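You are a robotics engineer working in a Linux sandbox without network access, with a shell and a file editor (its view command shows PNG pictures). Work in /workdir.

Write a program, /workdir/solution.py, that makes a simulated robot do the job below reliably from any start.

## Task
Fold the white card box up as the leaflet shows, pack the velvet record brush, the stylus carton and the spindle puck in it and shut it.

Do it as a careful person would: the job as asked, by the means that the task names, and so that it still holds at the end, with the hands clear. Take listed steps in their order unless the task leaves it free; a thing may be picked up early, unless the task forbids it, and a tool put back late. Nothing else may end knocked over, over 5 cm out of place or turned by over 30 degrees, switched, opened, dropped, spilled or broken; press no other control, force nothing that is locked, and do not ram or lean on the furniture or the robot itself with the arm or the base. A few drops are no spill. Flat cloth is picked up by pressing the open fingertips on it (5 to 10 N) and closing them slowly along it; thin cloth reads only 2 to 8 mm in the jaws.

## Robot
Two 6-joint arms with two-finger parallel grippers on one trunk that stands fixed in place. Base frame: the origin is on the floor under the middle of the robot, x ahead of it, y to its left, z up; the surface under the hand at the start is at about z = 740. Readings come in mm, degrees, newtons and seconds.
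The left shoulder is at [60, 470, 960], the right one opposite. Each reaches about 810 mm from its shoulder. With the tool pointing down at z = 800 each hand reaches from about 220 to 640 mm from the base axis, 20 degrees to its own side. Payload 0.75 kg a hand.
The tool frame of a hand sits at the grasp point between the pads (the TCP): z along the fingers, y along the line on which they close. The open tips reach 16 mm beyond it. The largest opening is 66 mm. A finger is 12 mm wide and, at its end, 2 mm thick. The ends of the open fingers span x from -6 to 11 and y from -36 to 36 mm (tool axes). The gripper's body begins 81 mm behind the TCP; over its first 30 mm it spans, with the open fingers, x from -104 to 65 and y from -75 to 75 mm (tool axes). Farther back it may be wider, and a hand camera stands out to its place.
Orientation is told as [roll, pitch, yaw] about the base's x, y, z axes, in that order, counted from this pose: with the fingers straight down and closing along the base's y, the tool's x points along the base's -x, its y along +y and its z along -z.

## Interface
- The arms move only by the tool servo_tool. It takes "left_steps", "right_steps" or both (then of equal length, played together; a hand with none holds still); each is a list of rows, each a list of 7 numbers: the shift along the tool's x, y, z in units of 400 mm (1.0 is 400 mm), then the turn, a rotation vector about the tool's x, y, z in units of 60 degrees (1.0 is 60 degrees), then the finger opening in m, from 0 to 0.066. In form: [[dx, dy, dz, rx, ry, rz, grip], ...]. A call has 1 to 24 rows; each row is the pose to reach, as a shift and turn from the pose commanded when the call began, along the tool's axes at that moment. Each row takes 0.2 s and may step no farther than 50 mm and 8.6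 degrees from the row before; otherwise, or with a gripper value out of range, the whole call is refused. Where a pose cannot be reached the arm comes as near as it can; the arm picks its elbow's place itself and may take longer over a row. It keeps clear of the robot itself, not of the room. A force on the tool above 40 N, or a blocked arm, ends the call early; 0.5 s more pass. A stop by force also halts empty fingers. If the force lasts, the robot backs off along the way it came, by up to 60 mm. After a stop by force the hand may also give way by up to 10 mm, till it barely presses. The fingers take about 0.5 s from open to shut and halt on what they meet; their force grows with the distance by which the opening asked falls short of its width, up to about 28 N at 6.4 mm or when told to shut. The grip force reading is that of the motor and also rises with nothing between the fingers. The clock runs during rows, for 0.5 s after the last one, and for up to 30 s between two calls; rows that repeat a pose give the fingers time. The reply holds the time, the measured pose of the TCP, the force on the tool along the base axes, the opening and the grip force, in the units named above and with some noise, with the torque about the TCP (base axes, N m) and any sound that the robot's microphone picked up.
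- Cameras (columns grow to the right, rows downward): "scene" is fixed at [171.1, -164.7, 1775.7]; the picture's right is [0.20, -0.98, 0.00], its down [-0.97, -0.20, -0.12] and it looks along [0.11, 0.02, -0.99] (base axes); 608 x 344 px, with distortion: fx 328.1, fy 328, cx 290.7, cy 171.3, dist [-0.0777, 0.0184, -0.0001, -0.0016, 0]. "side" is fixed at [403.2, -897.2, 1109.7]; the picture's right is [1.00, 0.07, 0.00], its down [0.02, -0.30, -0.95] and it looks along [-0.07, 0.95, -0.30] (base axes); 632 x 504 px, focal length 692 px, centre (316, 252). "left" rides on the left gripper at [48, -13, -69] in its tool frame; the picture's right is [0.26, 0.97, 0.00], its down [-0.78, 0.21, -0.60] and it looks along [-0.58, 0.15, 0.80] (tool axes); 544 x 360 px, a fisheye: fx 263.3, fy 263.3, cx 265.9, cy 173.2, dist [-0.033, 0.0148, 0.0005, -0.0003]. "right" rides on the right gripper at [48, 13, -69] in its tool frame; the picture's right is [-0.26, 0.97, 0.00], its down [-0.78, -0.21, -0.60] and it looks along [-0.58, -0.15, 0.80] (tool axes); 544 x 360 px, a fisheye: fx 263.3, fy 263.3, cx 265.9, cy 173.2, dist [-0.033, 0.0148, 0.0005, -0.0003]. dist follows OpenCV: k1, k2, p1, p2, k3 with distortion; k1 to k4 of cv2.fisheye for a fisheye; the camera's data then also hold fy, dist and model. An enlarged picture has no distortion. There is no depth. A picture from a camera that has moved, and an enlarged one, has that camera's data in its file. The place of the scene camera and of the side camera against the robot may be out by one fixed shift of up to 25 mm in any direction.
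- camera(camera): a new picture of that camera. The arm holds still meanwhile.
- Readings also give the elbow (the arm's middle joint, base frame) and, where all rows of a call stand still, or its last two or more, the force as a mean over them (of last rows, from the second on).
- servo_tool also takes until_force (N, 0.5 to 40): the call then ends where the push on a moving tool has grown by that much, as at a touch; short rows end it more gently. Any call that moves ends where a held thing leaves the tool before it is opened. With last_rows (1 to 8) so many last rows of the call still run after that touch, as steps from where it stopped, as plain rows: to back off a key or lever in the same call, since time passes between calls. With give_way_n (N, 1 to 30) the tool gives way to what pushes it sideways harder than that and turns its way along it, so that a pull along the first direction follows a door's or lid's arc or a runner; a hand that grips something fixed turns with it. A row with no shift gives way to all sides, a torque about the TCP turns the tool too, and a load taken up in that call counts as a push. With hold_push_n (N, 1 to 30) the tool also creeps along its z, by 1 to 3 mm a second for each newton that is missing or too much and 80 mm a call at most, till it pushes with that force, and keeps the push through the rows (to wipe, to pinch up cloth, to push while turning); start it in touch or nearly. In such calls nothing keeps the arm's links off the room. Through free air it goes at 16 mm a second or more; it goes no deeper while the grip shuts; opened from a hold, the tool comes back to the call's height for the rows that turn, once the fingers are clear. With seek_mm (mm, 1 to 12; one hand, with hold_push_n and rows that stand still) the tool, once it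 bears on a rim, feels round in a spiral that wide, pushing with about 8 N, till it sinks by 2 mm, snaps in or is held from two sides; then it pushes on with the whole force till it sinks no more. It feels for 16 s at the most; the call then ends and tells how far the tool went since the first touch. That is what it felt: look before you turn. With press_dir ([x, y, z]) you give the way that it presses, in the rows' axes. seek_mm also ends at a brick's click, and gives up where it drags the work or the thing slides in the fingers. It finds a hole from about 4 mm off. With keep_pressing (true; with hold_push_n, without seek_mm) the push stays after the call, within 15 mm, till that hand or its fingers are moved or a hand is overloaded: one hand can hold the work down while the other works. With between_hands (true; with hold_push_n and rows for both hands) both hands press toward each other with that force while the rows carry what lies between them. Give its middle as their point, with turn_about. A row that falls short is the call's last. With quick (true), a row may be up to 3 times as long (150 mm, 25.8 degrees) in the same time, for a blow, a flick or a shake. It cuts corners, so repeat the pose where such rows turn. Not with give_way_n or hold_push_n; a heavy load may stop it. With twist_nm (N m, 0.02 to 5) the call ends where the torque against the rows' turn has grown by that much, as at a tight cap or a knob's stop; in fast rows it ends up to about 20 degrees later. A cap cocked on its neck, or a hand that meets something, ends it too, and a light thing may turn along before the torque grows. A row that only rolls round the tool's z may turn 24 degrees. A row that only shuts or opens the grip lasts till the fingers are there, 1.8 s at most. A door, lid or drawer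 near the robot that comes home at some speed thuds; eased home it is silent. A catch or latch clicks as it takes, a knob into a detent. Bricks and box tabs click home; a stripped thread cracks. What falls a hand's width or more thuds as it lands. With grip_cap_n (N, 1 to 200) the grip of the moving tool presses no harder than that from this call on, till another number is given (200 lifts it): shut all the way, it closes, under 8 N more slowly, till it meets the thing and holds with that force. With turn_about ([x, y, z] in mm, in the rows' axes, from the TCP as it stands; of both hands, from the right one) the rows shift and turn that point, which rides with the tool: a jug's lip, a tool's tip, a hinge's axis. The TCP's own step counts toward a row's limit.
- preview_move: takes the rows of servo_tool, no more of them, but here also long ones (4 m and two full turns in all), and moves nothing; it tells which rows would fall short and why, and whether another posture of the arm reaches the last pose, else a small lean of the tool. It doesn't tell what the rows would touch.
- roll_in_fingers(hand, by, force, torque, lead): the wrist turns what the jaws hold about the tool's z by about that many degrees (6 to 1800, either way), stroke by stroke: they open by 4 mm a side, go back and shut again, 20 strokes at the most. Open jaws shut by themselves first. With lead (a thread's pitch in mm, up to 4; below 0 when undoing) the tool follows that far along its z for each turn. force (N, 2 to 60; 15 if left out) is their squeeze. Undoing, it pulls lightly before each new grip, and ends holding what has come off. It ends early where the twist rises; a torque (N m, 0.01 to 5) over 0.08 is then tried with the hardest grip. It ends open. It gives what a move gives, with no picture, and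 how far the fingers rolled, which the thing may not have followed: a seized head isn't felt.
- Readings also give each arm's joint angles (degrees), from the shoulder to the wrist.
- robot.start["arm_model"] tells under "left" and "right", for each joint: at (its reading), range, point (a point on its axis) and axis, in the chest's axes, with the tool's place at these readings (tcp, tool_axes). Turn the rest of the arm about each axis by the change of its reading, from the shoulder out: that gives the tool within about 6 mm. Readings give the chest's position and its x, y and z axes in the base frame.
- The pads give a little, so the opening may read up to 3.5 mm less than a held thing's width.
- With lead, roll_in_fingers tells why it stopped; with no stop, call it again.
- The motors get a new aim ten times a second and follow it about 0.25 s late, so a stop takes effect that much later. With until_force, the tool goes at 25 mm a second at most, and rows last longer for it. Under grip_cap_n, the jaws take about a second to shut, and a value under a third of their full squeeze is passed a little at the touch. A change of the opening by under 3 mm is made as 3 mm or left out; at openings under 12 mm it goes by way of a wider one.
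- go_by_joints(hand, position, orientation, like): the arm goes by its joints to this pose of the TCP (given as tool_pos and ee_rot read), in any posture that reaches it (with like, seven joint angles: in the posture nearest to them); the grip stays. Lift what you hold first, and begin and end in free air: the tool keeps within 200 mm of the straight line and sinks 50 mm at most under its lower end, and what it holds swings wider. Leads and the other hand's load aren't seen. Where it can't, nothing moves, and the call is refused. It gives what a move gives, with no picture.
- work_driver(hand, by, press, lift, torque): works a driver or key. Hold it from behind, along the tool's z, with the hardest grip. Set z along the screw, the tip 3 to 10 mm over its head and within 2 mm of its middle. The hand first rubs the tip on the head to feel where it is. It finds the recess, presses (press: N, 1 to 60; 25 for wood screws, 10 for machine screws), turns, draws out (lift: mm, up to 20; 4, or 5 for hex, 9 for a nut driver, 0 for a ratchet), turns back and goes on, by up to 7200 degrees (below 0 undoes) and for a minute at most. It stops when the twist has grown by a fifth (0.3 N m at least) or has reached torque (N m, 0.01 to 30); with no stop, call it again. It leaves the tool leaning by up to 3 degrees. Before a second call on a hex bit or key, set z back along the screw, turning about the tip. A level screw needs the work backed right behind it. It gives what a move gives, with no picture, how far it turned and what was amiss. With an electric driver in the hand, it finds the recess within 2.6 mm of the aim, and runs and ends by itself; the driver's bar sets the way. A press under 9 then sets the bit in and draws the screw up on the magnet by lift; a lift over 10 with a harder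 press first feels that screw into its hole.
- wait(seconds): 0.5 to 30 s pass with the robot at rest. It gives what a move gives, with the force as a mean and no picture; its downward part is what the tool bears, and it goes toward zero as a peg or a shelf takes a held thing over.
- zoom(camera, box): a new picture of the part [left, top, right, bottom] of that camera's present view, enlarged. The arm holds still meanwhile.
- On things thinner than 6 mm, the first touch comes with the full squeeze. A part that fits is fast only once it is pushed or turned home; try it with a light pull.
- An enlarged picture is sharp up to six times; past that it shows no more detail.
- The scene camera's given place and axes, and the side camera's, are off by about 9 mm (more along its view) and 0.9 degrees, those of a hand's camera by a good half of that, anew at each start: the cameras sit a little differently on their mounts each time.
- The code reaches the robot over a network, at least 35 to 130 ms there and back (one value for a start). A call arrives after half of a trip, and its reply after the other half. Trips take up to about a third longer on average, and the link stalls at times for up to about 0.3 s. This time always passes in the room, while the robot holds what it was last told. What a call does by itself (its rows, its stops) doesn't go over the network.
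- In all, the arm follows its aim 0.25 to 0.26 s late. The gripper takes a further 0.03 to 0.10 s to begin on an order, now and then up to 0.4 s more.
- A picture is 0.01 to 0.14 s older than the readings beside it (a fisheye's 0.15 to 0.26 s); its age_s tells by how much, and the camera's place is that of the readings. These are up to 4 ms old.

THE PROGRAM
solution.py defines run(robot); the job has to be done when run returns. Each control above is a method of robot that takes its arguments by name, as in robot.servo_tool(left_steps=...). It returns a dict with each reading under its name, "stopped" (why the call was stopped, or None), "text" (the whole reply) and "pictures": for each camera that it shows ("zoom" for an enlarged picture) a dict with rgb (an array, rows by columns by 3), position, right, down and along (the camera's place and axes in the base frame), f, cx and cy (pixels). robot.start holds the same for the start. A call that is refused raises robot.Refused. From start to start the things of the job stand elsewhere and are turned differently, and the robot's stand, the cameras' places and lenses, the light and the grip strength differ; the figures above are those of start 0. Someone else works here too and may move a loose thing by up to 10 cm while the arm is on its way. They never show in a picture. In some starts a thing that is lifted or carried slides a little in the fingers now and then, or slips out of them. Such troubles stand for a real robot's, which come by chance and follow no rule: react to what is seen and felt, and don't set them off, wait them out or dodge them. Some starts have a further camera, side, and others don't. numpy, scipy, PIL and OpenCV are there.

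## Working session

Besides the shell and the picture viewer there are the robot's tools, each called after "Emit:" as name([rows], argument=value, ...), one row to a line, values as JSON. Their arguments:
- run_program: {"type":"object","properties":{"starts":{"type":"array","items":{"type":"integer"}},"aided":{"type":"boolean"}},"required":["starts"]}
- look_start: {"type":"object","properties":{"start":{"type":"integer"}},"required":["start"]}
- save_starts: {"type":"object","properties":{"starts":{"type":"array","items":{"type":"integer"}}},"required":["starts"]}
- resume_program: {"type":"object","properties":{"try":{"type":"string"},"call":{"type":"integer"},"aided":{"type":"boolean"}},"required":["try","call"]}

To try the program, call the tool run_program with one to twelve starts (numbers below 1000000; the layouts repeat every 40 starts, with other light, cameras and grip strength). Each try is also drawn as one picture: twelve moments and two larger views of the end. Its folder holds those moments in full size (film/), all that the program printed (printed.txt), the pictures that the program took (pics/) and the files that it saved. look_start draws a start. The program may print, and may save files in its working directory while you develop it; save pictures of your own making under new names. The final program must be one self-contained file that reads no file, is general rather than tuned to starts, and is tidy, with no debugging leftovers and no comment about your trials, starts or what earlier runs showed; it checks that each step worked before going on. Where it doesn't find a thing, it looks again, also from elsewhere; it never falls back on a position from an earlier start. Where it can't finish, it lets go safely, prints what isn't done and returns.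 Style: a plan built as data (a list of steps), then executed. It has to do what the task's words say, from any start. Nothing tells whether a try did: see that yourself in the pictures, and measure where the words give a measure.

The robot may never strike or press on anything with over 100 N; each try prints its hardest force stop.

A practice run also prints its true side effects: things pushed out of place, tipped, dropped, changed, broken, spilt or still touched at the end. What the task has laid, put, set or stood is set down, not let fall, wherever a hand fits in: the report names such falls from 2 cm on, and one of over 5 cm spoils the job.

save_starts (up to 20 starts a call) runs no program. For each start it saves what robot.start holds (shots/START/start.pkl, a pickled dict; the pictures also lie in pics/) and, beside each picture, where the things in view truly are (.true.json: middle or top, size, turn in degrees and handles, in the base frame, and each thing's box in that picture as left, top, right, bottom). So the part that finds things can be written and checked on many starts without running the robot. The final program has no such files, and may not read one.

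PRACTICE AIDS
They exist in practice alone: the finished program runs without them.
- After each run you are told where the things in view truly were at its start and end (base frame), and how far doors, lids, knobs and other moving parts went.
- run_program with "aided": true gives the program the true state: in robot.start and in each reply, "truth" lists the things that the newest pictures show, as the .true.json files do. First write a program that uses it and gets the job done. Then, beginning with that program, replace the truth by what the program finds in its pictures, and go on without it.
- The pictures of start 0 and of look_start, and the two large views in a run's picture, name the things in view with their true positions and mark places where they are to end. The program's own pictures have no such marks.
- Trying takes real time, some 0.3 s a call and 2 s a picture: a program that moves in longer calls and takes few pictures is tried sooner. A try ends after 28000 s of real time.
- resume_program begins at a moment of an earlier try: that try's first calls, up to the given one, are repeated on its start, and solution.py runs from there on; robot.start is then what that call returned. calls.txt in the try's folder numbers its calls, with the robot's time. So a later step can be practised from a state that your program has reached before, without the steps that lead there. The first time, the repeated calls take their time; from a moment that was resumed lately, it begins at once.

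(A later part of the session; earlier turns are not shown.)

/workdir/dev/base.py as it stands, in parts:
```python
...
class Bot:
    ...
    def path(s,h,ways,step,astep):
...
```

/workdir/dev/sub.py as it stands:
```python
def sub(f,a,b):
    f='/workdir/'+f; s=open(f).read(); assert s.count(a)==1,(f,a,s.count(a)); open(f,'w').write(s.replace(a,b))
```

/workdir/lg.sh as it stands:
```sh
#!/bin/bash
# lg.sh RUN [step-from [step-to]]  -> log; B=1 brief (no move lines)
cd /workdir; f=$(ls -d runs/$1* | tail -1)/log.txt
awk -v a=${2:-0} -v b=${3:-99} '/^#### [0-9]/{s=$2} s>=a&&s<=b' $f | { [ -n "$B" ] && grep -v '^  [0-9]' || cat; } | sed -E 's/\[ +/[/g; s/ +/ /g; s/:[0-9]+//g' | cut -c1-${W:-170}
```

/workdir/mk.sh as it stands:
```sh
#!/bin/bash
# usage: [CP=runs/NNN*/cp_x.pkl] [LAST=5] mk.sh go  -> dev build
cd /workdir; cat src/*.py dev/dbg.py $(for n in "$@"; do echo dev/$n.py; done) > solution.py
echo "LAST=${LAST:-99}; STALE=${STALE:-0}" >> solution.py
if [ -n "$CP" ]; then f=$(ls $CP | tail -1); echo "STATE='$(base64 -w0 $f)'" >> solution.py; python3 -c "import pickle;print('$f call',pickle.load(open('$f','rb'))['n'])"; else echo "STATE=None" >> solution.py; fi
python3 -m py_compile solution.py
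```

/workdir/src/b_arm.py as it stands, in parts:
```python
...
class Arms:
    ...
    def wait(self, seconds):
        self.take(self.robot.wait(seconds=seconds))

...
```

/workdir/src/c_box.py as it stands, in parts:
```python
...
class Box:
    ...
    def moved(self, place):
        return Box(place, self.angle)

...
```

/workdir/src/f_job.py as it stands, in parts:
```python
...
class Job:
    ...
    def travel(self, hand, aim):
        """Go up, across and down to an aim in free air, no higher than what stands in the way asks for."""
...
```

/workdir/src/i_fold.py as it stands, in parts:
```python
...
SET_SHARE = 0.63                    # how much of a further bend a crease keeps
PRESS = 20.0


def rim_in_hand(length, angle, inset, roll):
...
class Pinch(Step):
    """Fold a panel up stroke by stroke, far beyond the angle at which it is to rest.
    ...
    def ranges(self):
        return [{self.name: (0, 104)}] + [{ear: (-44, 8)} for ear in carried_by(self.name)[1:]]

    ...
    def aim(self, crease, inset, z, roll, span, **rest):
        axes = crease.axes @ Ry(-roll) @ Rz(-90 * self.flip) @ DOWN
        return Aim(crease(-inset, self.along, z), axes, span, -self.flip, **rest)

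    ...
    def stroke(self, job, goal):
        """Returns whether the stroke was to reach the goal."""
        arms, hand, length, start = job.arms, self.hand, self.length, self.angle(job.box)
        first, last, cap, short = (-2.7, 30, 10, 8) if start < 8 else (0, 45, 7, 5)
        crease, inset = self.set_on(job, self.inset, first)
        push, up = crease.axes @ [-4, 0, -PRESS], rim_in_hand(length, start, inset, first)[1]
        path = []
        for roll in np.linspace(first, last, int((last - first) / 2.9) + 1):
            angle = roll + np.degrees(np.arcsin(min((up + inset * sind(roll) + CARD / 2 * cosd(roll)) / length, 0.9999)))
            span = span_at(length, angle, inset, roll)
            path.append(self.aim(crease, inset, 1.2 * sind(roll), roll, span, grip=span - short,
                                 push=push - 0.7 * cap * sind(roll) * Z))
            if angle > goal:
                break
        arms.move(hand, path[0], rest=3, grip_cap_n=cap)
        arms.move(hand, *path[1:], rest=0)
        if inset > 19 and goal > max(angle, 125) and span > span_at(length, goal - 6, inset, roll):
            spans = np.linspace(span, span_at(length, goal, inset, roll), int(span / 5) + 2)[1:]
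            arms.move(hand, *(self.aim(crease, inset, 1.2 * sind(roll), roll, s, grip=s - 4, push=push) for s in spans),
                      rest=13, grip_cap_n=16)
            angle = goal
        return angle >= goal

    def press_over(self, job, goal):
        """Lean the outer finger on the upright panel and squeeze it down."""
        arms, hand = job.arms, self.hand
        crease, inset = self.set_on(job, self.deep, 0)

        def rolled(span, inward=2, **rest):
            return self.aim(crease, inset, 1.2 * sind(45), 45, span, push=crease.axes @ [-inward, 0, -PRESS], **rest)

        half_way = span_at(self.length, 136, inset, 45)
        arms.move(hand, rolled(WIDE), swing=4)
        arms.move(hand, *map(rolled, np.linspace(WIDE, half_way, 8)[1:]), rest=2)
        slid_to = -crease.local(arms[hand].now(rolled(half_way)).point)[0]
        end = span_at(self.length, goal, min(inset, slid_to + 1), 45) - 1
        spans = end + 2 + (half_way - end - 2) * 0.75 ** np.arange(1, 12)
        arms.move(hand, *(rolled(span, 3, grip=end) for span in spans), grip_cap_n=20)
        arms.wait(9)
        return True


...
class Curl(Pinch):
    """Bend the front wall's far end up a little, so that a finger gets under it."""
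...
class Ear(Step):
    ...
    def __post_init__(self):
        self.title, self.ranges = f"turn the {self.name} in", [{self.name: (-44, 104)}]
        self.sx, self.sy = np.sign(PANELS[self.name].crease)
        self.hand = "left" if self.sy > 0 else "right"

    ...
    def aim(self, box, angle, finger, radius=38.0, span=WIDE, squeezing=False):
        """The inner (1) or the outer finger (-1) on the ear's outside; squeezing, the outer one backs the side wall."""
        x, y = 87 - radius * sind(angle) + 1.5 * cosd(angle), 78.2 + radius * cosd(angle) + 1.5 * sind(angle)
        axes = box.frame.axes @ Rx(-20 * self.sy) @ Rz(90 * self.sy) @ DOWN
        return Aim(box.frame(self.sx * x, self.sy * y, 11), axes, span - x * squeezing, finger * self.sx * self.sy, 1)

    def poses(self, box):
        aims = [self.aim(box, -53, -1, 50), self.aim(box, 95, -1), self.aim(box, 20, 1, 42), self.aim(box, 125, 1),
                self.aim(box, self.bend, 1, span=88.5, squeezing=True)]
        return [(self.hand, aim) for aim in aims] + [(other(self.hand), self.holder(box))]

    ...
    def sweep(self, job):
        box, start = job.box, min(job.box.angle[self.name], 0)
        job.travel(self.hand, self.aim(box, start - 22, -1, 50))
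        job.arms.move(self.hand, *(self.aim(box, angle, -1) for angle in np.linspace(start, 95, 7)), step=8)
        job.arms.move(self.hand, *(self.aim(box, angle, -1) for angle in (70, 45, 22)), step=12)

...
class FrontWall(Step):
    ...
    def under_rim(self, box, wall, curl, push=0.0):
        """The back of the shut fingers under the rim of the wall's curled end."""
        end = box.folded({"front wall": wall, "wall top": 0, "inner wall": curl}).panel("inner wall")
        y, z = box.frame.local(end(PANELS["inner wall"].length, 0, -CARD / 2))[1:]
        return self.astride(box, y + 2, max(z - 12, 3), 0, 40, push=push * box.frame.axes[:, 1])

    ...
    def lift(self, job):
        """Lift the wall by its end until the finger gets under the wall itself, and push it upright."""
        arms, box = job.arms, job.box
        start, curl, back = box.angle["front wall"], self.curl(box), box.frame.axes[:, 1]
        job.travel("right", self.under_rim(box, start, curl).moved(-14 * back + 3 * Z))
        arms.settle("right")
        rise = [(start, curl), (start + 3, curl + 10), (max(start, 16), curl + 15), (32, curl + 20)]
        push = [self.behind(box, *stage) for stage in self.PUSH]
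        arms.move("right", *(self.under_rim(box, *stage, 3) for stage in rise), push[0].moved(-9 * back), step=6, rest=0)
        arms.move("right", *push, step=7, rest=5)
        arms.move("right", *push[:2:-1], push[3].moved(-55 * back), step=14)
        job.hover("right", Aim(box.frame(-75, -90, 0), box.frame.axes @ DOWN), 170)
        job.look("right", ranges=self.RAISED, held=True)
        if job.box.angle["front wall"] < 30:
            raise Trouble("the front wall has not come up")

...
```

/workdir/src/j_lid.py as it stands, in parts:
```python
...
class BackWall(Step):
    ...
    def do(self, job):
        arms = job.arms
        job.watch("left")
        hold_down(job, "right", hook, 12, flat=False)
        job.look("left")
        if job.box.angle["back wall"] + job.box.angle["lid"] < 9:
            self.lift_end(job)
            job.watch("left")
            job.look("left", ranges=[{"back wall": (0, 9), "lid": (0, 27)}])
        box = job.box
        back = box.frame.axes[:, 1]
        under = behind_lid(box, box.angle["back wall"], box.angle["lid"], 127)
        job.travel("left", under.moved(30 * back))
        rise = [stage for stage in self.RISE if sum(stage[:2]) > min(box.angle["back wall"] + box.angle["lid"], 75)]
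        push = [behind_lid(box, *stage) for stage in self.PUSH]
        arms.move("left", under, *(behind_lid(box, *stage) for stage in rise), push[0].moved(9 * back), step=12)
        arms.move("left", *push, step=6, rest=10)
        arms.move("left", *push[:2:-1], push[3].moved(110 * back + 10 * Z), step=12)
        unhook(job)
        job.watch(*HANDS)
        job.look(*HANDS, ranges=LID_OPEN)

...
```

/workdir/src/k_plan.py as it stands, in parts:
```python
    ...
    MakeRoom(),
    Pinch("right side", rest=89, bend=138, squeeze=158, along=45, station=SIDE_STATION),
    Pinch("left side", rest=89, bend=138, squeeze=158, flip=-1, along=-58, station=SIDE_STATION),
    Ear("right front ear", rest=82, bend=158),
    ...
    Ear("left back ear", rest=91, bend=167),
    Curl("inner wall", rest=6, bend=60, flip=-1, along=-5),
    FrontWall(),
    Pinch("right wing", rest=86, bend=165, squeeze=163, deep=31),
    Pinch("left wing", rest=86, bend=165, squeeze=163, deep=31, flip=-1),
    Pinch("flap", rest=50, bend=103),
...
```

```bash
cd /workdir && grep -nE 'RW=|LW=|RS=|LS=' runs/085_start16/log.txt | grep -v '^[0-9]*:\*' | sed -E 's/\[ +/[/g; s/ +/ /g; s/(brush|carton|puck)=\S+//g; s/ e \[[^]]*\]//; s/:[0-9]+//g' | awk '$2>=462' | cut -c1-200 | head -40; ls runs/085_start16/film runs/085_start16/pics | tail -32
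```

```text
436: 469 stroke<do l [67.3 229.4 4. ] F [8 -1 14] o53.1/6.9 box=(412,7,741,1,0) RW=41.7
437: 470 come_off<do l [64.9 230.3 3.7] F [-10 5 13] o65.5/0.1 box=(409,7,742,1,0) RW=17.2
446: 480 stroke<do l [65.9 226.3 4.8] F [7 -2 23] o46.4/4.8 RW=80.4
447: 481 come_off<do l [66.1 226.7 4.8] F [0 0 9] o64.3/0.0 RW=38.8
455: 490 stroke<do l [57.3 228.4 2.6] F [8 -1 20] o56.0/2.1 RW=42.6
456: 491 stroke<do l [58.5 227.5 4.2] F [6 -2 23] o16.6/0.1 RW=136.6
457: 492 stroke<do l [58.4 227.6 4.4] F [8 -3 20] o8.8/20.1 RW=157.2
458: 493 come_off<do l [57.7 227.6 4.1] F [-4 3 11] o64.6/0.0 RW=89.4
468: 504 stroke<do l [-69.6 229. 3.8] F [-14 7 25] o54.0/8.8 LW=43.8
469: 505 come_off<do l [-67.3 227.7 3.6] F [5 -3 14] o64.4/0.1 LW=17.7
478: 515 stroke<do l [-65.9 229.2 4.7] F [-13 7 21] o46.3/5.9 LW=82.3
479: 516 come_off<do l [-63.8 228.1 4. ] F [9 -3 11] o64.3/0.1 box=(410,8,742,2,0) LW=40.1
484: 522 travel<press l [-52.2 227.9 9.6] F [0 0 3] o66.1/0.0 LW=36.8
487: 525 stroke<do l [-59.4 228.3 2.6] F [-5 1 21] o52.7/0.0 LW=41.8
488: 526 stroke<do l [-63.4 228.7 4.1] F [-16 6 20] o16.4/0.0 LW=126.2
489: 527 stroke<do l [-61. 228.7 4.1] F [-18 6 23] o7.4/16.1 box=(412,8,742,1,0) LW=151.5
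490: 528 come_off<do l [-57.5 227.2 4. ] F [10 -3 13] o64.1/0.1 box=(416,7,742,1,0) LW=85.8
499: 538 press_over<do l [-54.8 229.5 4.1] F [-14 5 19] o21.1/0.1 box=(416,9,742,1,0) LW=130.0
500: 539 press_over<do l [-54.7 229.4 4.3] F [-16 7 19] o8.8/27.6 LW=158.8
501: 541 come_off<do l [-48.3 227.1 3.9] F [13 -6 12] o64.6/0.1 box=(423,7,742,1,0) LW=95.2
637: 692 bring_over<do l [8.1 54.9 83.3] F [-10 22 9] o58.9/0.1 box=(406,1,741,0,0)    LFE=90.9 IW=90.1 WT=89.1 FW=90.6 BW=90.8 LBE=99.4 RFE=90.9 RBE=99.5 LID=39.2 RW=86.4
660: 719 bring_over<do l [8.5 55.2 81.1] F [-10 22 8] o58.9/0.0 box=(409,-42,741,-1,0)    LFE=90.9 IW=86.9 WT=92.3 FW=90.6 BW=90.8 LBE=98.3 RFE=90.9 RBE=98.4 LID=39.3 RW=84.5
683: 746 bring_over<do l [9.3 54. 82.2] F [-11 23 6] o58.9/0.0 box=(412,-88,742,-1,0)    LFE=90.9 FW=90.6 BW=90.8 LBE=99.4 RFE=90.9 RBE=99.5 LID=39.2 RW=83.6
755: 827 bring_over<do l [8.7 56.8 81.4] F [-11 22 7] o58.9/0.0 box=(405,-22,742,-3,0)    LFE=90.9 FW=90.6 BW=90.8 LBE=98.5 RFE=90.9 RBE=98.5 LID=39.3 RW=82.3
846_left.json
846_left.png
847_right.json
847_right.png
850_right.json
850_right.png
851_left.json
851_left.png
854_left.json
854_left.png
861_right.json
861_right.png
864_left.json
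864_left.png
865_right.json
865_right.png
870_right.json
870_right.png
877_right.json
877_right.png
881_left.json
881_left.png
882_right.json
882_right.png
884_right.json
884_right.png
885_left.json
885_left.png
888_left.json
888_left.png
895_right.json
895_right.png
```

```bash
cd /workdir && W=200 ./lg.sh 085_start16 5 5 | grep -v 'travel<watch\|travel<hover' | sed -n '1,200p' | grep -B9 -A9 '!!' | head -60; W=200 ./lg.sh 085_start16 5 5 | grep '^>\|^\*' | head -12
```

```text
 272 stroke<do l [-62.4 58.7 2.9] e [-1.4 0.8 0.2] F [-6 4 15] o55.6/0.5 box=(412,113,741,3,0) LS=52.5
 273 stroke<do l [-65.6 58.7 5. ] e [-4.7 0.8 1.4] F [-16 8 22] o14.8/5.6 LFE=-4.1 LS=137.2 LBE=-4.0
 274 come_off<do l [-61.3 56. 4.4] e [-0.3 -1.9 0.7] F [12 -9 10] o64.4/0.1 box=(416,111,741,4,0) LFE=-0.4 LS=70.6 LBE=-0.4
 275 come_off<do l [-62.8 57.8 10.9] e [-1.8 -0.1 -0.7] F [7 -9 -6] o65.9/0.1 box=(414,114,742,3,0)
* 278 look<do l+r ok 366/405 at [413.5 111.9 3.2] d[-0.5 -2.1 0.2] LS=70(+1~0.5)
 280 travel<press l [-43.9 56.8 9.3] e [0.7 -1.2 0.3] F [2 -3 3] o65.9/0.1 
 281 press<set_on l [-44.2 58. 2.9] e [0.4 -0. -0.1] F [4 -5 22] o65.9/0.5 
 282 press_over<do l [-44.2 58.3 4.5] e [0. 0.4 0.7] F [-8 5 16] o64.6/0.1 LS=94.4
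 283 press_over<do l [-49.3 60.8 4.4] e [-5.1 2.8 0.7] F [-18 12 21] o28.8/0.0 box=(408,116,741,3,0) LFE=-5.9 LS=137.6 LBE=-5.8 RS=95.1
!! stopped stopped in row 2 (left hand): the force on the tool passed its limit at 40 N (the readings are from after the stop); the commanded pose is now the measured one
 284 press_over<do l [-57.8 60.9 13.6] e [0. 0. 0.] F [-2 2 0] o25.4/16.4 LFE=-18.5 LS=143.8 LBE=-18.5 RS=94.0
A stroke on the left side broke off: stopped in row 2 (left hand): the force on the tool passed its limit at 40 N (the readings are from after the stop); the commanded pose is now the measured one
!! stopped stopped in row 3 (left hand): the force on the tool passed its limit at 40 N (the readings are from after the stop); the commanded pose is now the measured one
 285 come_off<do l [-59.9 60.8 16.6] e [0. 0. 0.] F [-2 0 5] o33.5/0.0 box=(410,117,741,3,0) LFE=-5.8 LS=131.5 LBE=-5.8 RS=93.0
 286 come_off<do l [-42.8 58.2 4.4] e [5.5 -2.7 -0.1] F [16 -10 10] o65.2/0.1 box=(415,115,741,4,0) LFE=-7.7 LS=94.9 LBE=-7.7
 287 come_off<do l [-45.7 59.7 9.8] e [2.7 -1.2 -2.7] F [7 -7 -6] o66.1/0.0 box=(412,117,741,4,0) LS=78.7
* 290 look<do l+r ok 398/437 at [411.4 114.7 3.4] d[-0.6 -2.3 -0.6] LS=78(+1~0.4) LBE=-9(+2~1.2) LFE=-32(+24~4.0)
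 295 travel<press l [-42.2 59.2 10.8] e [0.4 1.2 1.8] F [0 -2 3] o66.1/0.0 
 296 press<set_on l [-42.3 59.3 2.7] e [0.3 1.3 -0.3] F [1 -3 25] o65.9/0.0 
 297 press_over<do l [-42.4 59.4 4.6] e [-0.1 0.1 1. ] F [-11 8 18] o64.3/0.0 LS=96.6
 298 press_over<do l [-47.1 60.3 4.6] e [-4.9 1. 1. ] F [-16 10 21] o29.3/0.1 LS=132.8
 299 press_over<do l [-46.1 58.9 5.5] e [-3.8 -0.5 1.9] F [-16 10 22] o18.2/10.1 box=(416,115,741,3,0) LFE=-27.5 LS=148.4 LBE=-27.7
> slide [361.2 105.7 14.7] -> [412. 110. 0.]
* 189 look<slide l+r ok 109/116 at [360.6 105.4 14.8] d[-1.4 -2.6 -0.2]
* 200 look<slide l+r ok 209/217 at [383.1 105.6 9.9] d[-1.9 -2.4 -0.1]
> slide [383.1 105.6 9.9] -> [412. 110. 0.]
* 204 look<slide l+r ok 135/141 at [383.3 105.4 9.9] d[-1.7 -2.6 -0.1]
* 216 look<slide l+r ok 200/210 at [401.2 109. 4.7] d[-1.8 -2. -0.3]
> slide [401.2 109. 4.7] -> [412. 110. 0.]
* 220 look<slide l+r ok 156/165 at [401. 108.9 4.7] d[-2. -2.1 -0.3]
* 232 look<slide l+r ok 193/201 at [403.3 110.8 2.5] d[-1.7 -2.2 -0.5]
* 236 look<approach l+r ok 456/477 at [404.1 110.5 2.5] d[-0.9 -2.5 -0.5]
* 245 look<do l+r ok 468/495 at [405.3 110.5 2.4] d[-0.7 -2.5 -0.6] LS=13(+1~1.1)
* 256 look<do l+r ok 405/431 at [406.8 110.9 2.9] d[-1.2 -2.1 -0.1] LS=32(+1~0.7)
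```

```bash
cd /workdir && W=220 ./lg.sh 085_start15 11 11 | head -30; echo; W=200 ./lg.sh 085_start15 8 8 | head -24
```

```text
#### 11 roll the front wall over the ears call 379 t=847.7
 380 travel<watch r [-12.7 -270.5 149.3] e [-2.2 -0.7 -0.7] F [10 6 -1] o66.0/0.0 
 382 travel<hover l [-0.3 39.7 120.6] e [-0.3 -0.3 0.6] F [-6 7 2] o65.8/0.0 
* 384 look<approach l+r ok 375/399 at [411.9 2.9 1.7] d[6.9 8.9 1.7] WT=3(-3~2.6) IW=4(+3~2.9)
 385 travel<press l [-1.7 40.7 11.4] e [-1.7 0.7 2.4] F [-4 4 4] o0.0/22.3 
 386 settle<press l [-0.8 39.8 7.8] e [-0.8 -0.2 -1.2] F [-7 6 4] o0.0/22.9 
 387 press<hold_down l [0.3 38.6 3.4] e [0.3 -1.4 0.4] F [-2 2 28] o0.0/22.0 
* 388 look<do r ok 232/258 at [413.2 1.8 1.8] d[7.2 8.8 1.8] WT=3(-3~2.6) IW=4(+3~3.0)
 389 travel<lift r [-1.2 -203.8 7.3] e [-1.2 1.4 1.3] F [-7 -2 5] o0.0/25.7 
 391 lift<do r [0.3 -135.8 6. ] e [0.3 -0.3 -0.3] F [-8 -4 5] o0.0/25.9 IW=8.3
 392 lift<do r [-0.7 -81.2 45.6] e [-0.7 -0.5 -1. ] F [-10 -8 2] o0.0/25.8 
 393 lift<do r [-0.9 -167.8 35.2] e [-0.9 -0. 1.2] F [9 5 -8] o0.0/26.0 
 395 travel<hover r [-74.6 -89.2 173.3] e [0.4 0.8 3.3] F [-2 -2 -6] o66.0/0.0 
* 396 look<lift r ok 271/295 at [415. 2.6 1.7] d[9. 9.6 1.7] FW=2(-2~1.6) WT=2(-2~3.2) IW=2(+6~3.4)
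While trying to roll the front wall over the ears: the front wall has not come up
 397 withdraw<recover l [-1.2 55. 99.4] e [1.8 -0. -0.6] F [-2 1 -6] o0.0/22.8 
 398 travel<watch l [3.1 309.9 244.8] e [-1. -0.1 -0.2] F [6 -2 -2] o65.8/0.1 
 399 travel<watch r [-12. -270.3 150.7] e [0.9 -0.6 0.7] F [11 6 -2] o66.0/0.1 
* 401 look<look_again l+r ok 554/585 at [413.1 2.2 1.8] d[7.1 9.2 1.8] FW=0(-0~1.3) WT=3(-3~3.1) IW=3(+5~3.1)
 403 travel<hover l [-1.2 36.5 119.6] e [-1.2 -3.5 -0.4] F [-6 6 2] o65.8/0.0 
* 405 look<approach l+r ok 380/398 at [413. 1.5 1.8] d[7. 8.5 1.8] WT=3(-3~3.0) IW=4(+4~3.0)
 406 travel<press l [-1.5 38. 9.3] e [-1.5 -2. 0.3] F [-3 4 3] o0.0/23.2 
 407 settle<press l [0.8 39.8 9.4] e [0.8 -0.2 0.4] F [-7 4 3] o0.0/23.4 
 408 press<hold_down l [2. 39.7 3.4] e [2. -0.3 0.4] F [1 -4 20] o0.0/23.3 box=(407,-7,741,0,0)
* 409 look<do r ok 227/254 at [413.7 1.3 1.8] d[6.7 8.3 1.8] WT=3(-3~2.9) IW=4(+4~2.9)
 410 travel<lift r [-0.8 -204.4 6.5] e [-0.8 0.7 0.5] F [-8 -3 6] o0.0/24.2 
 412 lift<do r [1.2 -138.1 4. ] e [1.2 -2.7 -2.3] F [-8 -6 5] o0.0/24.8 IW=25.5 FW=19.6 WT=14.0
 413 lift<do r [2. -82.7 46.8] e [2. -2. 0.2] F [-11 -9 2] o0.0/24.2 IW=13.0 FW=89.4 WT=5.4 LFE=89.6
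 414 lift<do r [-1.7 -168.1 32.3] e [-1.7 -0.2 -1.7] F [9 3 -8] o0.0/24.2 FW=44.5 LFE=87.7
 416 travel<hover r [-74.8 -89.3 172. ] e [0.2 0.7 2. ] F [0 -1 -6] o65.8/0.0 

#### 8 turn the right back ear in call 299 t=667.2
 300 travel<watch l [8.4 309.1 244.2] e [-0.6 -0.8 -0.8] F [10 -4 -1] o65.8/0.1 
 302 travel<hover r [0.8 -111. 119.7] e [0. -0.6 -0.3] F [-11 -7 0] o66.0/0.0 
* 304 look<approach r+l ok 479/518 at [412.2 2.8 1.9] d[6.2 9.8 0.9] RBE=-20(-25~4.5)
 305 travel<press r [-0.9 -114.4 6.5] e [-0.9 0.6 -2.5] F [1 0 5] o0.0/25.7 
 306 press<hold_down r [-1.8 -113.8 1.7] e [-1.8 1.2 -1.3] F [2 2 12] o0.0/26.0 
 308 travel<hover l [53.7 121. 94.8] e [-1.8 0.1 -0.2] F [-8 6 2] o65.8/0.0 
* 309 look<approach l ok 113/132 at [412.1 2.3 1.8] d[6.1 9.3 1.8] RBE=-20(-25~4.7)
 310 travel<sweep l [119.7 116.5 9.8] e [-1.6 1.9 -1.2] F [-8 4 4] o65.8/0.0 RBE=-46.8
 311 sweep<do l [48.8 76.4 11.8] e [-0.2 0. 0.8] F [-7 7 3] o65.8/0.1 RBE=-45.1
 312 sweep<do l [72.9 114.4 11.9] e [-1.3 0.4 0.9] F [-9 5 3] o65.8/0.0 
 313 travel<hover l [41.8 120.5 95.1] e [0.7 1.8 0.1] F [1 -1 -5] o65.8/0.0 
* 314 look<do l FAIL 105/128 at [412.1 2.3 1.8] d[6.1 9.3 1.8] RBE=-20(-26~4.7)
While trying to turn the right back ear in: the box is not seen where it should be
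 315 withdraw<recover l [40. 121.9 99.5] e [0. 1.4 -0.5] F [-1 0 -6] o65.8/0.0 
 316 withdraw<recover r [-3. -122.7 100. ] e [-0.5 -2.9 -0. ] F [-1 -1 -7] o0.0/26.2 
 318 travel<watch l [7.4 310.6 244. ] e [-0.1 0.7 -1. ] F [6 -4 -1] o65.8/0.0 
 319 travel<watch r [-9.1 -272. 149.2] e [1.4 -2.2 -0.8] F [11 6 -2] o66.0/0.1 
* 321 look<look_again l+r ok 601/632 at [412.9 2.5 1.9] d[6.9 9.5 1.9] RBE=-45(-0~0.8) RFE=88(+2~1.2)
 322 travel<hover r [1.4 -109.8 117.8] e [0.6 0.6 -2.2] F [-9 -7 1] o66.0/0.1 
* 324 look<approach r+l ok 520/537 at [412.1 2.9 1.9] d[6.1 9.9 1.9]
 325 travel<press r [0.3 -113.7 7.7] e [0.3 1.3 -1.3] F [-2 -2 2] o0.0/25.5 
 326 press<hold_down r [-0.7 -114.7 1.6] e [-0.7 0.3 -1.4] F [2 4 12] o0.0/25.6 
 328 travel<hover l [56.1 121.1 95.3] e [0.6 0.2 0.3] F [-8 7 2] o65.8/0.0 
```

```bash
cd /workdir && python3 - <<'E'
import sys; sys.path.insert(0,'dev')
from sub import sub
f='src/i_fold.py'
sub(f,'''                      rest=13, grip_cap_n=16)
''','''                      rest=3, grip_cap_n=16)
            arms.wait(DWELL)
''')
sub(f,'''        arms.wait(9)
''','''        arms.wait(DWELL)
''')
sub(f,'''PRESS = 20.0
''','''PRESS = 20.0
DWELL = 9.0                         # seconds for which a crease is held bent, so that it keeps more
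''')
sub(f,'{ear: (-44, 8)}','{ear: (-56, 8)}')
sub(f,'[{self.name: (-44, 104)}]','[{self.name: (-56, 104)}]')
sub(f,'self.aim(box, start - 22, -1, 50))','self.aim(box, min(start - 22, -56), -1, 50))')
sub(f,'[self.aim(box, -53, -1, 50),','[self.aim(box, -56, -1, 50),')
sub(f,'self.under_rim(box, start, curl).moved(-14 * back + 3 * Z))','self.under_rim(box, start, curl).moved(-16 * back))')
f='src/j_lid.py'
sub(f,'job.travel("left", under.moved(30 * back))','job.travel("left", under.moved(55 * back))')
f='src/k_plan.py'
sub(f,'rest=89, bend=138, squeeze=158, along','rest=89, bend=138, squeeze=155, along')
sub(f,'rest=89, bend=138, squeeze=158, flip','rest=89, bend=138, squeeze=156, flip')
sub(f,'Curl("inner wall", rest=6,','Curl("inner wall", rest=9,')
sub(f,'Pinch("right wing", rest=86, bend=165, squeeze=163,','Pinch("right wing", rest=90, bend=165, squeeze=159,')
sub(f,'Pinch("left wing", rest=86, bend=165, squeeze=163,','Pinch("left wing", rest=90, bend=165, squeeze=159,')
E
W=200 ./lg.sh 085_start13 17 17 | head -30;  W=200 ./lg.sh 085_start14 16 16 | head -34
```

```text
#### 17 pack the stylus carton call 607 t=1361.5
 608 travel<watch l [2.6 311.2 245. ] e [-1. 1.2 -0. ] F [12 -5 2] o66.0/0.0 
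 610 travel<watch r [-2.4 -269.1 150.3] e [0.7 0.9 0.3] F [9 5 -1] o66.0/0.0 
* 612 look<do l+r ok 219/263 at [408.4 5.2 1.2] d[-0.6 -1.8 -0.8] WT=80(+3~0.2) IW=100(-3~0.2)
> grip stylus carton 0 0 0 [391.5 -344. 90. ] -> [379.2 -31.4 91.2] 0.0s
 613 travel<hover r [-24.7 -358.4 85.7] e [-0.5 0.4 0.7] F [8 4 -2] o66.0/0.1 
+ 614 sight<pick_up r carton (array([390.5, -344. , 90. ]), np.float64(0.0), array([-3.5, 0. , -1. ]))
 615 travel<pick_up r [-24. -348.4 27.7] e [1. 0.4 0.7] F [2 0 3] o58.0/0.0 carton=(493,-331,749,92,0)
 616 pick_up<move_item r [-24.2 -348.8 4.9] e [0.8 0. -0.1] F [3 0 4] o58.0/0.0 
 617 pick_up<move_item r [-26. -348.4 3.3] e [-1. 0.4 -1.7] F [-1 -1 2] o0.0/0.1 
While trying to pack the stylus carton: the fingers have missed the stylus carton
 618 withdraw<recover r [-27. -347.1 99.6] e [-1.1 1.3 -0.4] F [0 0 -6] o0.0/0.1 
 619 travel<watch l [6.1 309.3 244.3] e [-0.2 -0.6 -0.7] F [-9 4 -4] o66.0/0.1 
 620 travel<watch r [-6.6 -269.5 149.3] e [-1.1 0.4 -0.7] F [-8 -6 -2] o65.9/0.1 
* 622 look<look_again l+r ok 216/260 at [408.2 5.1 1.2] d[-0.8 -1.9 -0.8] WT=80(+3~0.2) IW=100(-3~0.2)
* 624 look<do l+r ok 217/261 at [408.2 5.2 1.2] d[-0.8 -1.8 -0.8] WT=80(+3~0.2) IW=100(-3~0.2)
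> grip stylus carton 0 0 0 [390.5 -344. 90. ] -> [379. -31.4 91.2] 0.0s
 625 travel<hover r [-26.1 -358.4 84.2] e [-0.7 0.4 -0.8] F [9 4 -2] o65.9/0.1 
+ 626 sight<pick_up r carton not seen
+ 626 sight<pick_up r carton (array([491.5, -337.5, 0. ]), np.float64(0.0), array([-1.5, -6.5, 88. ]))
> grip stylus carton 0 0 0 [491.5 -337.5 0. ] -> [379. -31.4 -88.8] 0.0s
 627 travel<hover r [65.6 -343.2 84.1] e [-0.3 1. -0.9] F [-10 -3 1] o65.9/0.1 
+ 628 sight<pick_up r carton (array([490.5, -334. , -90. ]), np.float64(0.0), array([-2.5, -3. , -2. ]))
> grip stylus carton 0 0 0 [490.5 -334. -90. ] -> [379. -31.4 -88.8] 0.0s
 629 travel<hover r [75. -329.7 85. ] e [-0.3 1.2 -0. ] F [-3 -1 2] o65.9/0.2 
+ 630 sight<pick_up r carton (array([488.5, -335. , -90. ]), np.float64(0.0), array([-4.5, -4. , -2. ]))
 631 travel<pick_up r [73.6 -341.8 27.9] e [0.6 0.1 0.9] F [2 1 4] o57.9/0.1 
 632 pick_up<move_item r [74. -342. 5.2] e [1. -0.2 0.2] F [2 1 4] o57.9/0.0 
 633 pick_up<move_item r [73.3 -342.9 3.6] e [0.3 -1. -1.4] F [0 1 6] o37.4/4.8 
 635 move_item<do r [-31. -35.1 70.1] e [-1. 0.9 -0.8] F [-9 -12 0] o37.4/5.0 carton=(379,-26,816,93,0)
#### 16 pack the velvet record brush call 599 t=1316.8
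 601 travel<watch l [0.5 310. 244.2] e [-0.1 0. -0.8] F [-11 4 -3] o65.9/0.1 
 603 travel<watch r [-1.6 -269.9 149.1] e [-1.1 0.1 -0.9] F [-9 -7 -1] o65.9/0.0 
* 605 look<do l+r ok 199/233 at [408.8 3.7 0.1] d[2.8 -4.3 -0.9] WT=80(+5~0.2) IW=100(-5~0.2)
> grip velvet record brush 0 0 -8 [572.5 -221.5 44.1] -> [402.7 19.7 0.1] 0.0s
 606 travel<hover r [153.1 -235.8 83.7] e [1.3 0.8 0.2] F [-16 -7 1] o65.9/0.0 
+ 607 sight<pick_up r brush (array([570.5, -223. , 45. ]), np.float64(0.0), array([0.5, -7. , 0. ]))
 608 travel<pick_up r [159.2 -225.8 28.1] e [-2.2 1.2 1.1] F [5 2 2] o50.0/0.0 
 609 settle<pick_up r [159.6 -227.4 24.8] e [-1.7 -0.5 -2.2] F [-17 -8 2] o50.0/0.0 
 610 pick_up<move_item r [160.5 -227.7 1. ] e [-0.9 -0.8 -4. ] F [-4 -2 4] o50.0/0.2 
 611 pick_up<move_item r [161.2 -228.8 0.2] e [-0.1 -1.9 -4.8] F [-9 -4 4] o29.5/8.0 
 613 move_item<do r [-5. 14.6 71.2] e [1. -1.4 0.3] F [-13 -22 0] o29.5/8.4 box=(375,96,741,4,0) brush=(400,24,807,0,1)
* 614 move_item<do l FAIL 10/134 at [408.8 3.7 0.1] d[33.8 -92.3 -3.9] WT=80(+5~0.2) IW=100(-5~0.2)
 616 move_item<do r [161.9 -227.4 14.6] e [0.6 -0.5 -3.4] F [-17 -8 2] o29.5/8.6 brush=(571,-215,750,45,1)
 617 set_down<move_item r [163.8 -226.8 13.9] e [2.4 0.1 0.9] F [-9 -4 5] o29.5/8.9 
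 618 set_down<move_item r [166.3 -225. 11.2] e [4.9 1.9 7.2] F [-5 -2 10] o29.5/8.8 brush=(574,-213,750,45,0)
 619 set_down<move_item r [166.2 -225.9 7.6] e [4.9 1. 2.6] F [2 2 0] o39.6/0.1 
 620 set_down<move_item r [162.3 -228.7 74.7] e [1. -1.7 -5.3] F [-2 0 -6] o39.6/0.1 
 621 travel<hover r [149.6 -238.7 81.1] e [-0.3 -0.4 -2.4] F [17 8 -2] o65.5/0.1 
+ 622 sight<set_down r brush (array([575.5, -219.5, 45. ]), np.float64(0.0), array([1.5, -6.5, 0. ]))
While trying to pack the velvet record brush: the box has been moved
 623 withdraw<recover r [150.4 -239.5 100.5] e [1.2 -1.3 0.5] F [-2 -1 -6] o65.5/0.0 
 624 travel<watch r [-1.3 -270.4 149.9] e [-0.9 -0.4 -0.1] F [11 6 -2] o65.5/0.0 
* 626 look<look_again l+r ok 225/277 at [378.6 92.7 3.4] d[3.6 -3.3 -0.6] WT=80(+5~0.2) IW=100(-5~0.2)
> slide [378.6 92.7 3.4] -> [396. 2. 3.]
 628 travel<hover l [-0.8 45.8 109.3] e [-0.8 0.8 -0.7] F [3 -3 4] o65.9/0.0 
 629 travel<slide r [-79.5 -520.3 249.8] e [-0.1 -1.3 -0.2] F [11 2 2] o65.5/0.0 
* 630 look<slide l ok 89/91 at [378.9 93. 3.5] d[3.9 -3. -0.5] WT=80(+5~0.2) IW=100(-5~0.2)
 631 travel<press l [-0.5 43.9 9.3] e [-0.3 -0.8 0.3] F [2 -3 4] o0.0/25.8 
 632 press<slide l [-0.9 44.8 2.6] e [-0.7 0. -0.4] F [4 -3 19] o0.0/25.7 
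 633 slide<slide l [8.5 -34.5 2.3] e [-0.5 0.3 -0.3] F [-9 17 13] o0.0/25.8 box=(389,19,741,4,0) BW=36.9 LID=29.8
 634 let_go<slide l [1.3 44.5 27.5] e [2.3 -0.3 -0.1] F [-2 3 -7] o0.0/26.3 
 635 travel<hover l [-1. 47.3 129.2] e [-0.1 2.5 -0.8] F [-1 2 -6] o65.9/0.0 
* 636 look<slide l ok 102/106 at [392.9 15. 3.3] d[3.9 -3. -0.7] WT=80(+5~0.2) IW=100(-5~0.2)
```

View /workdir/runs/085_start15/film.png

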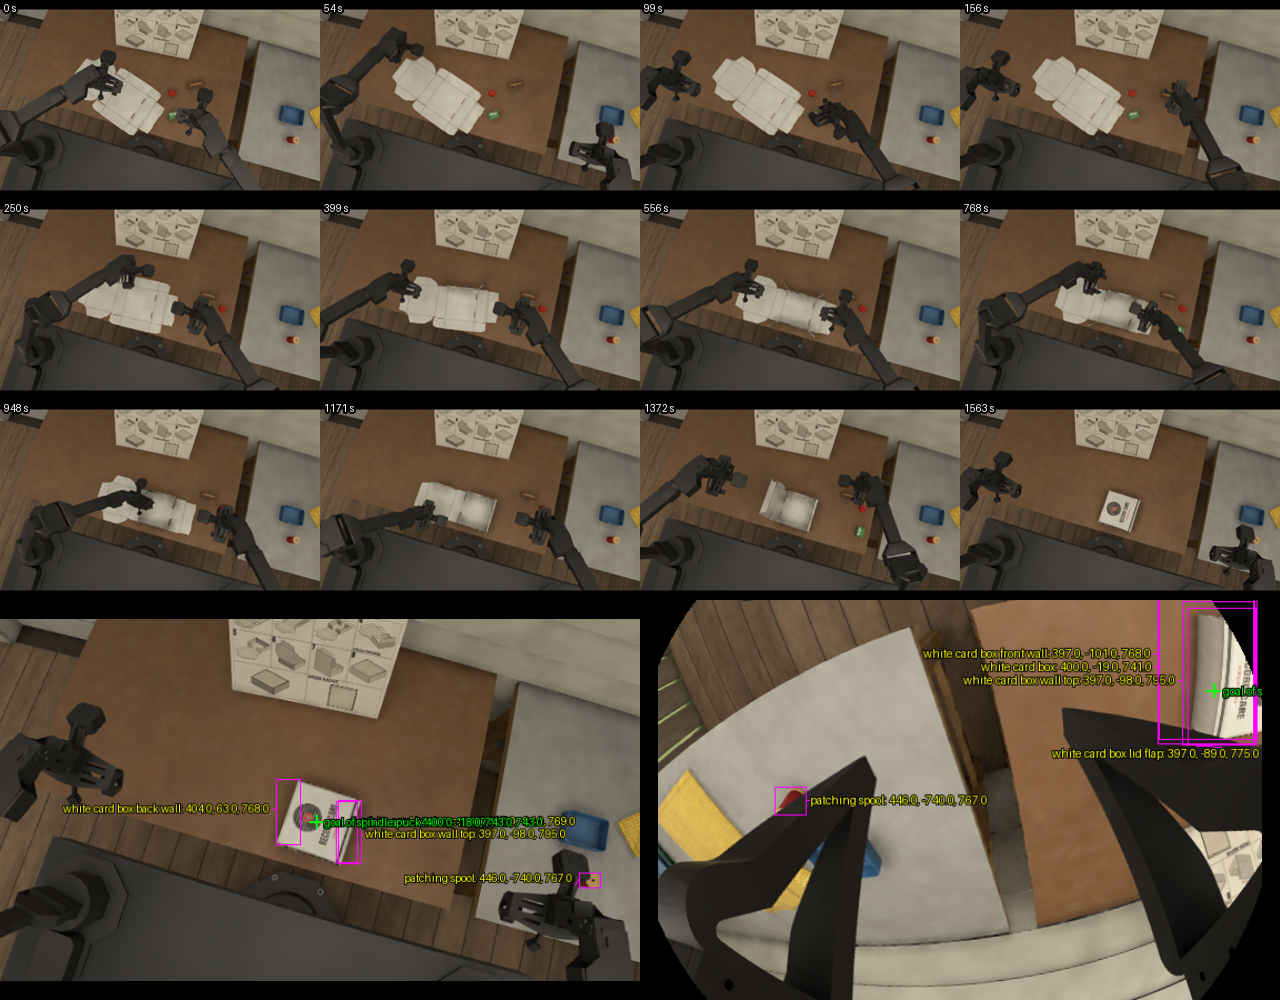

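```bash
cd /workdir && ./mk.sh go
```

```text
(no output)
```

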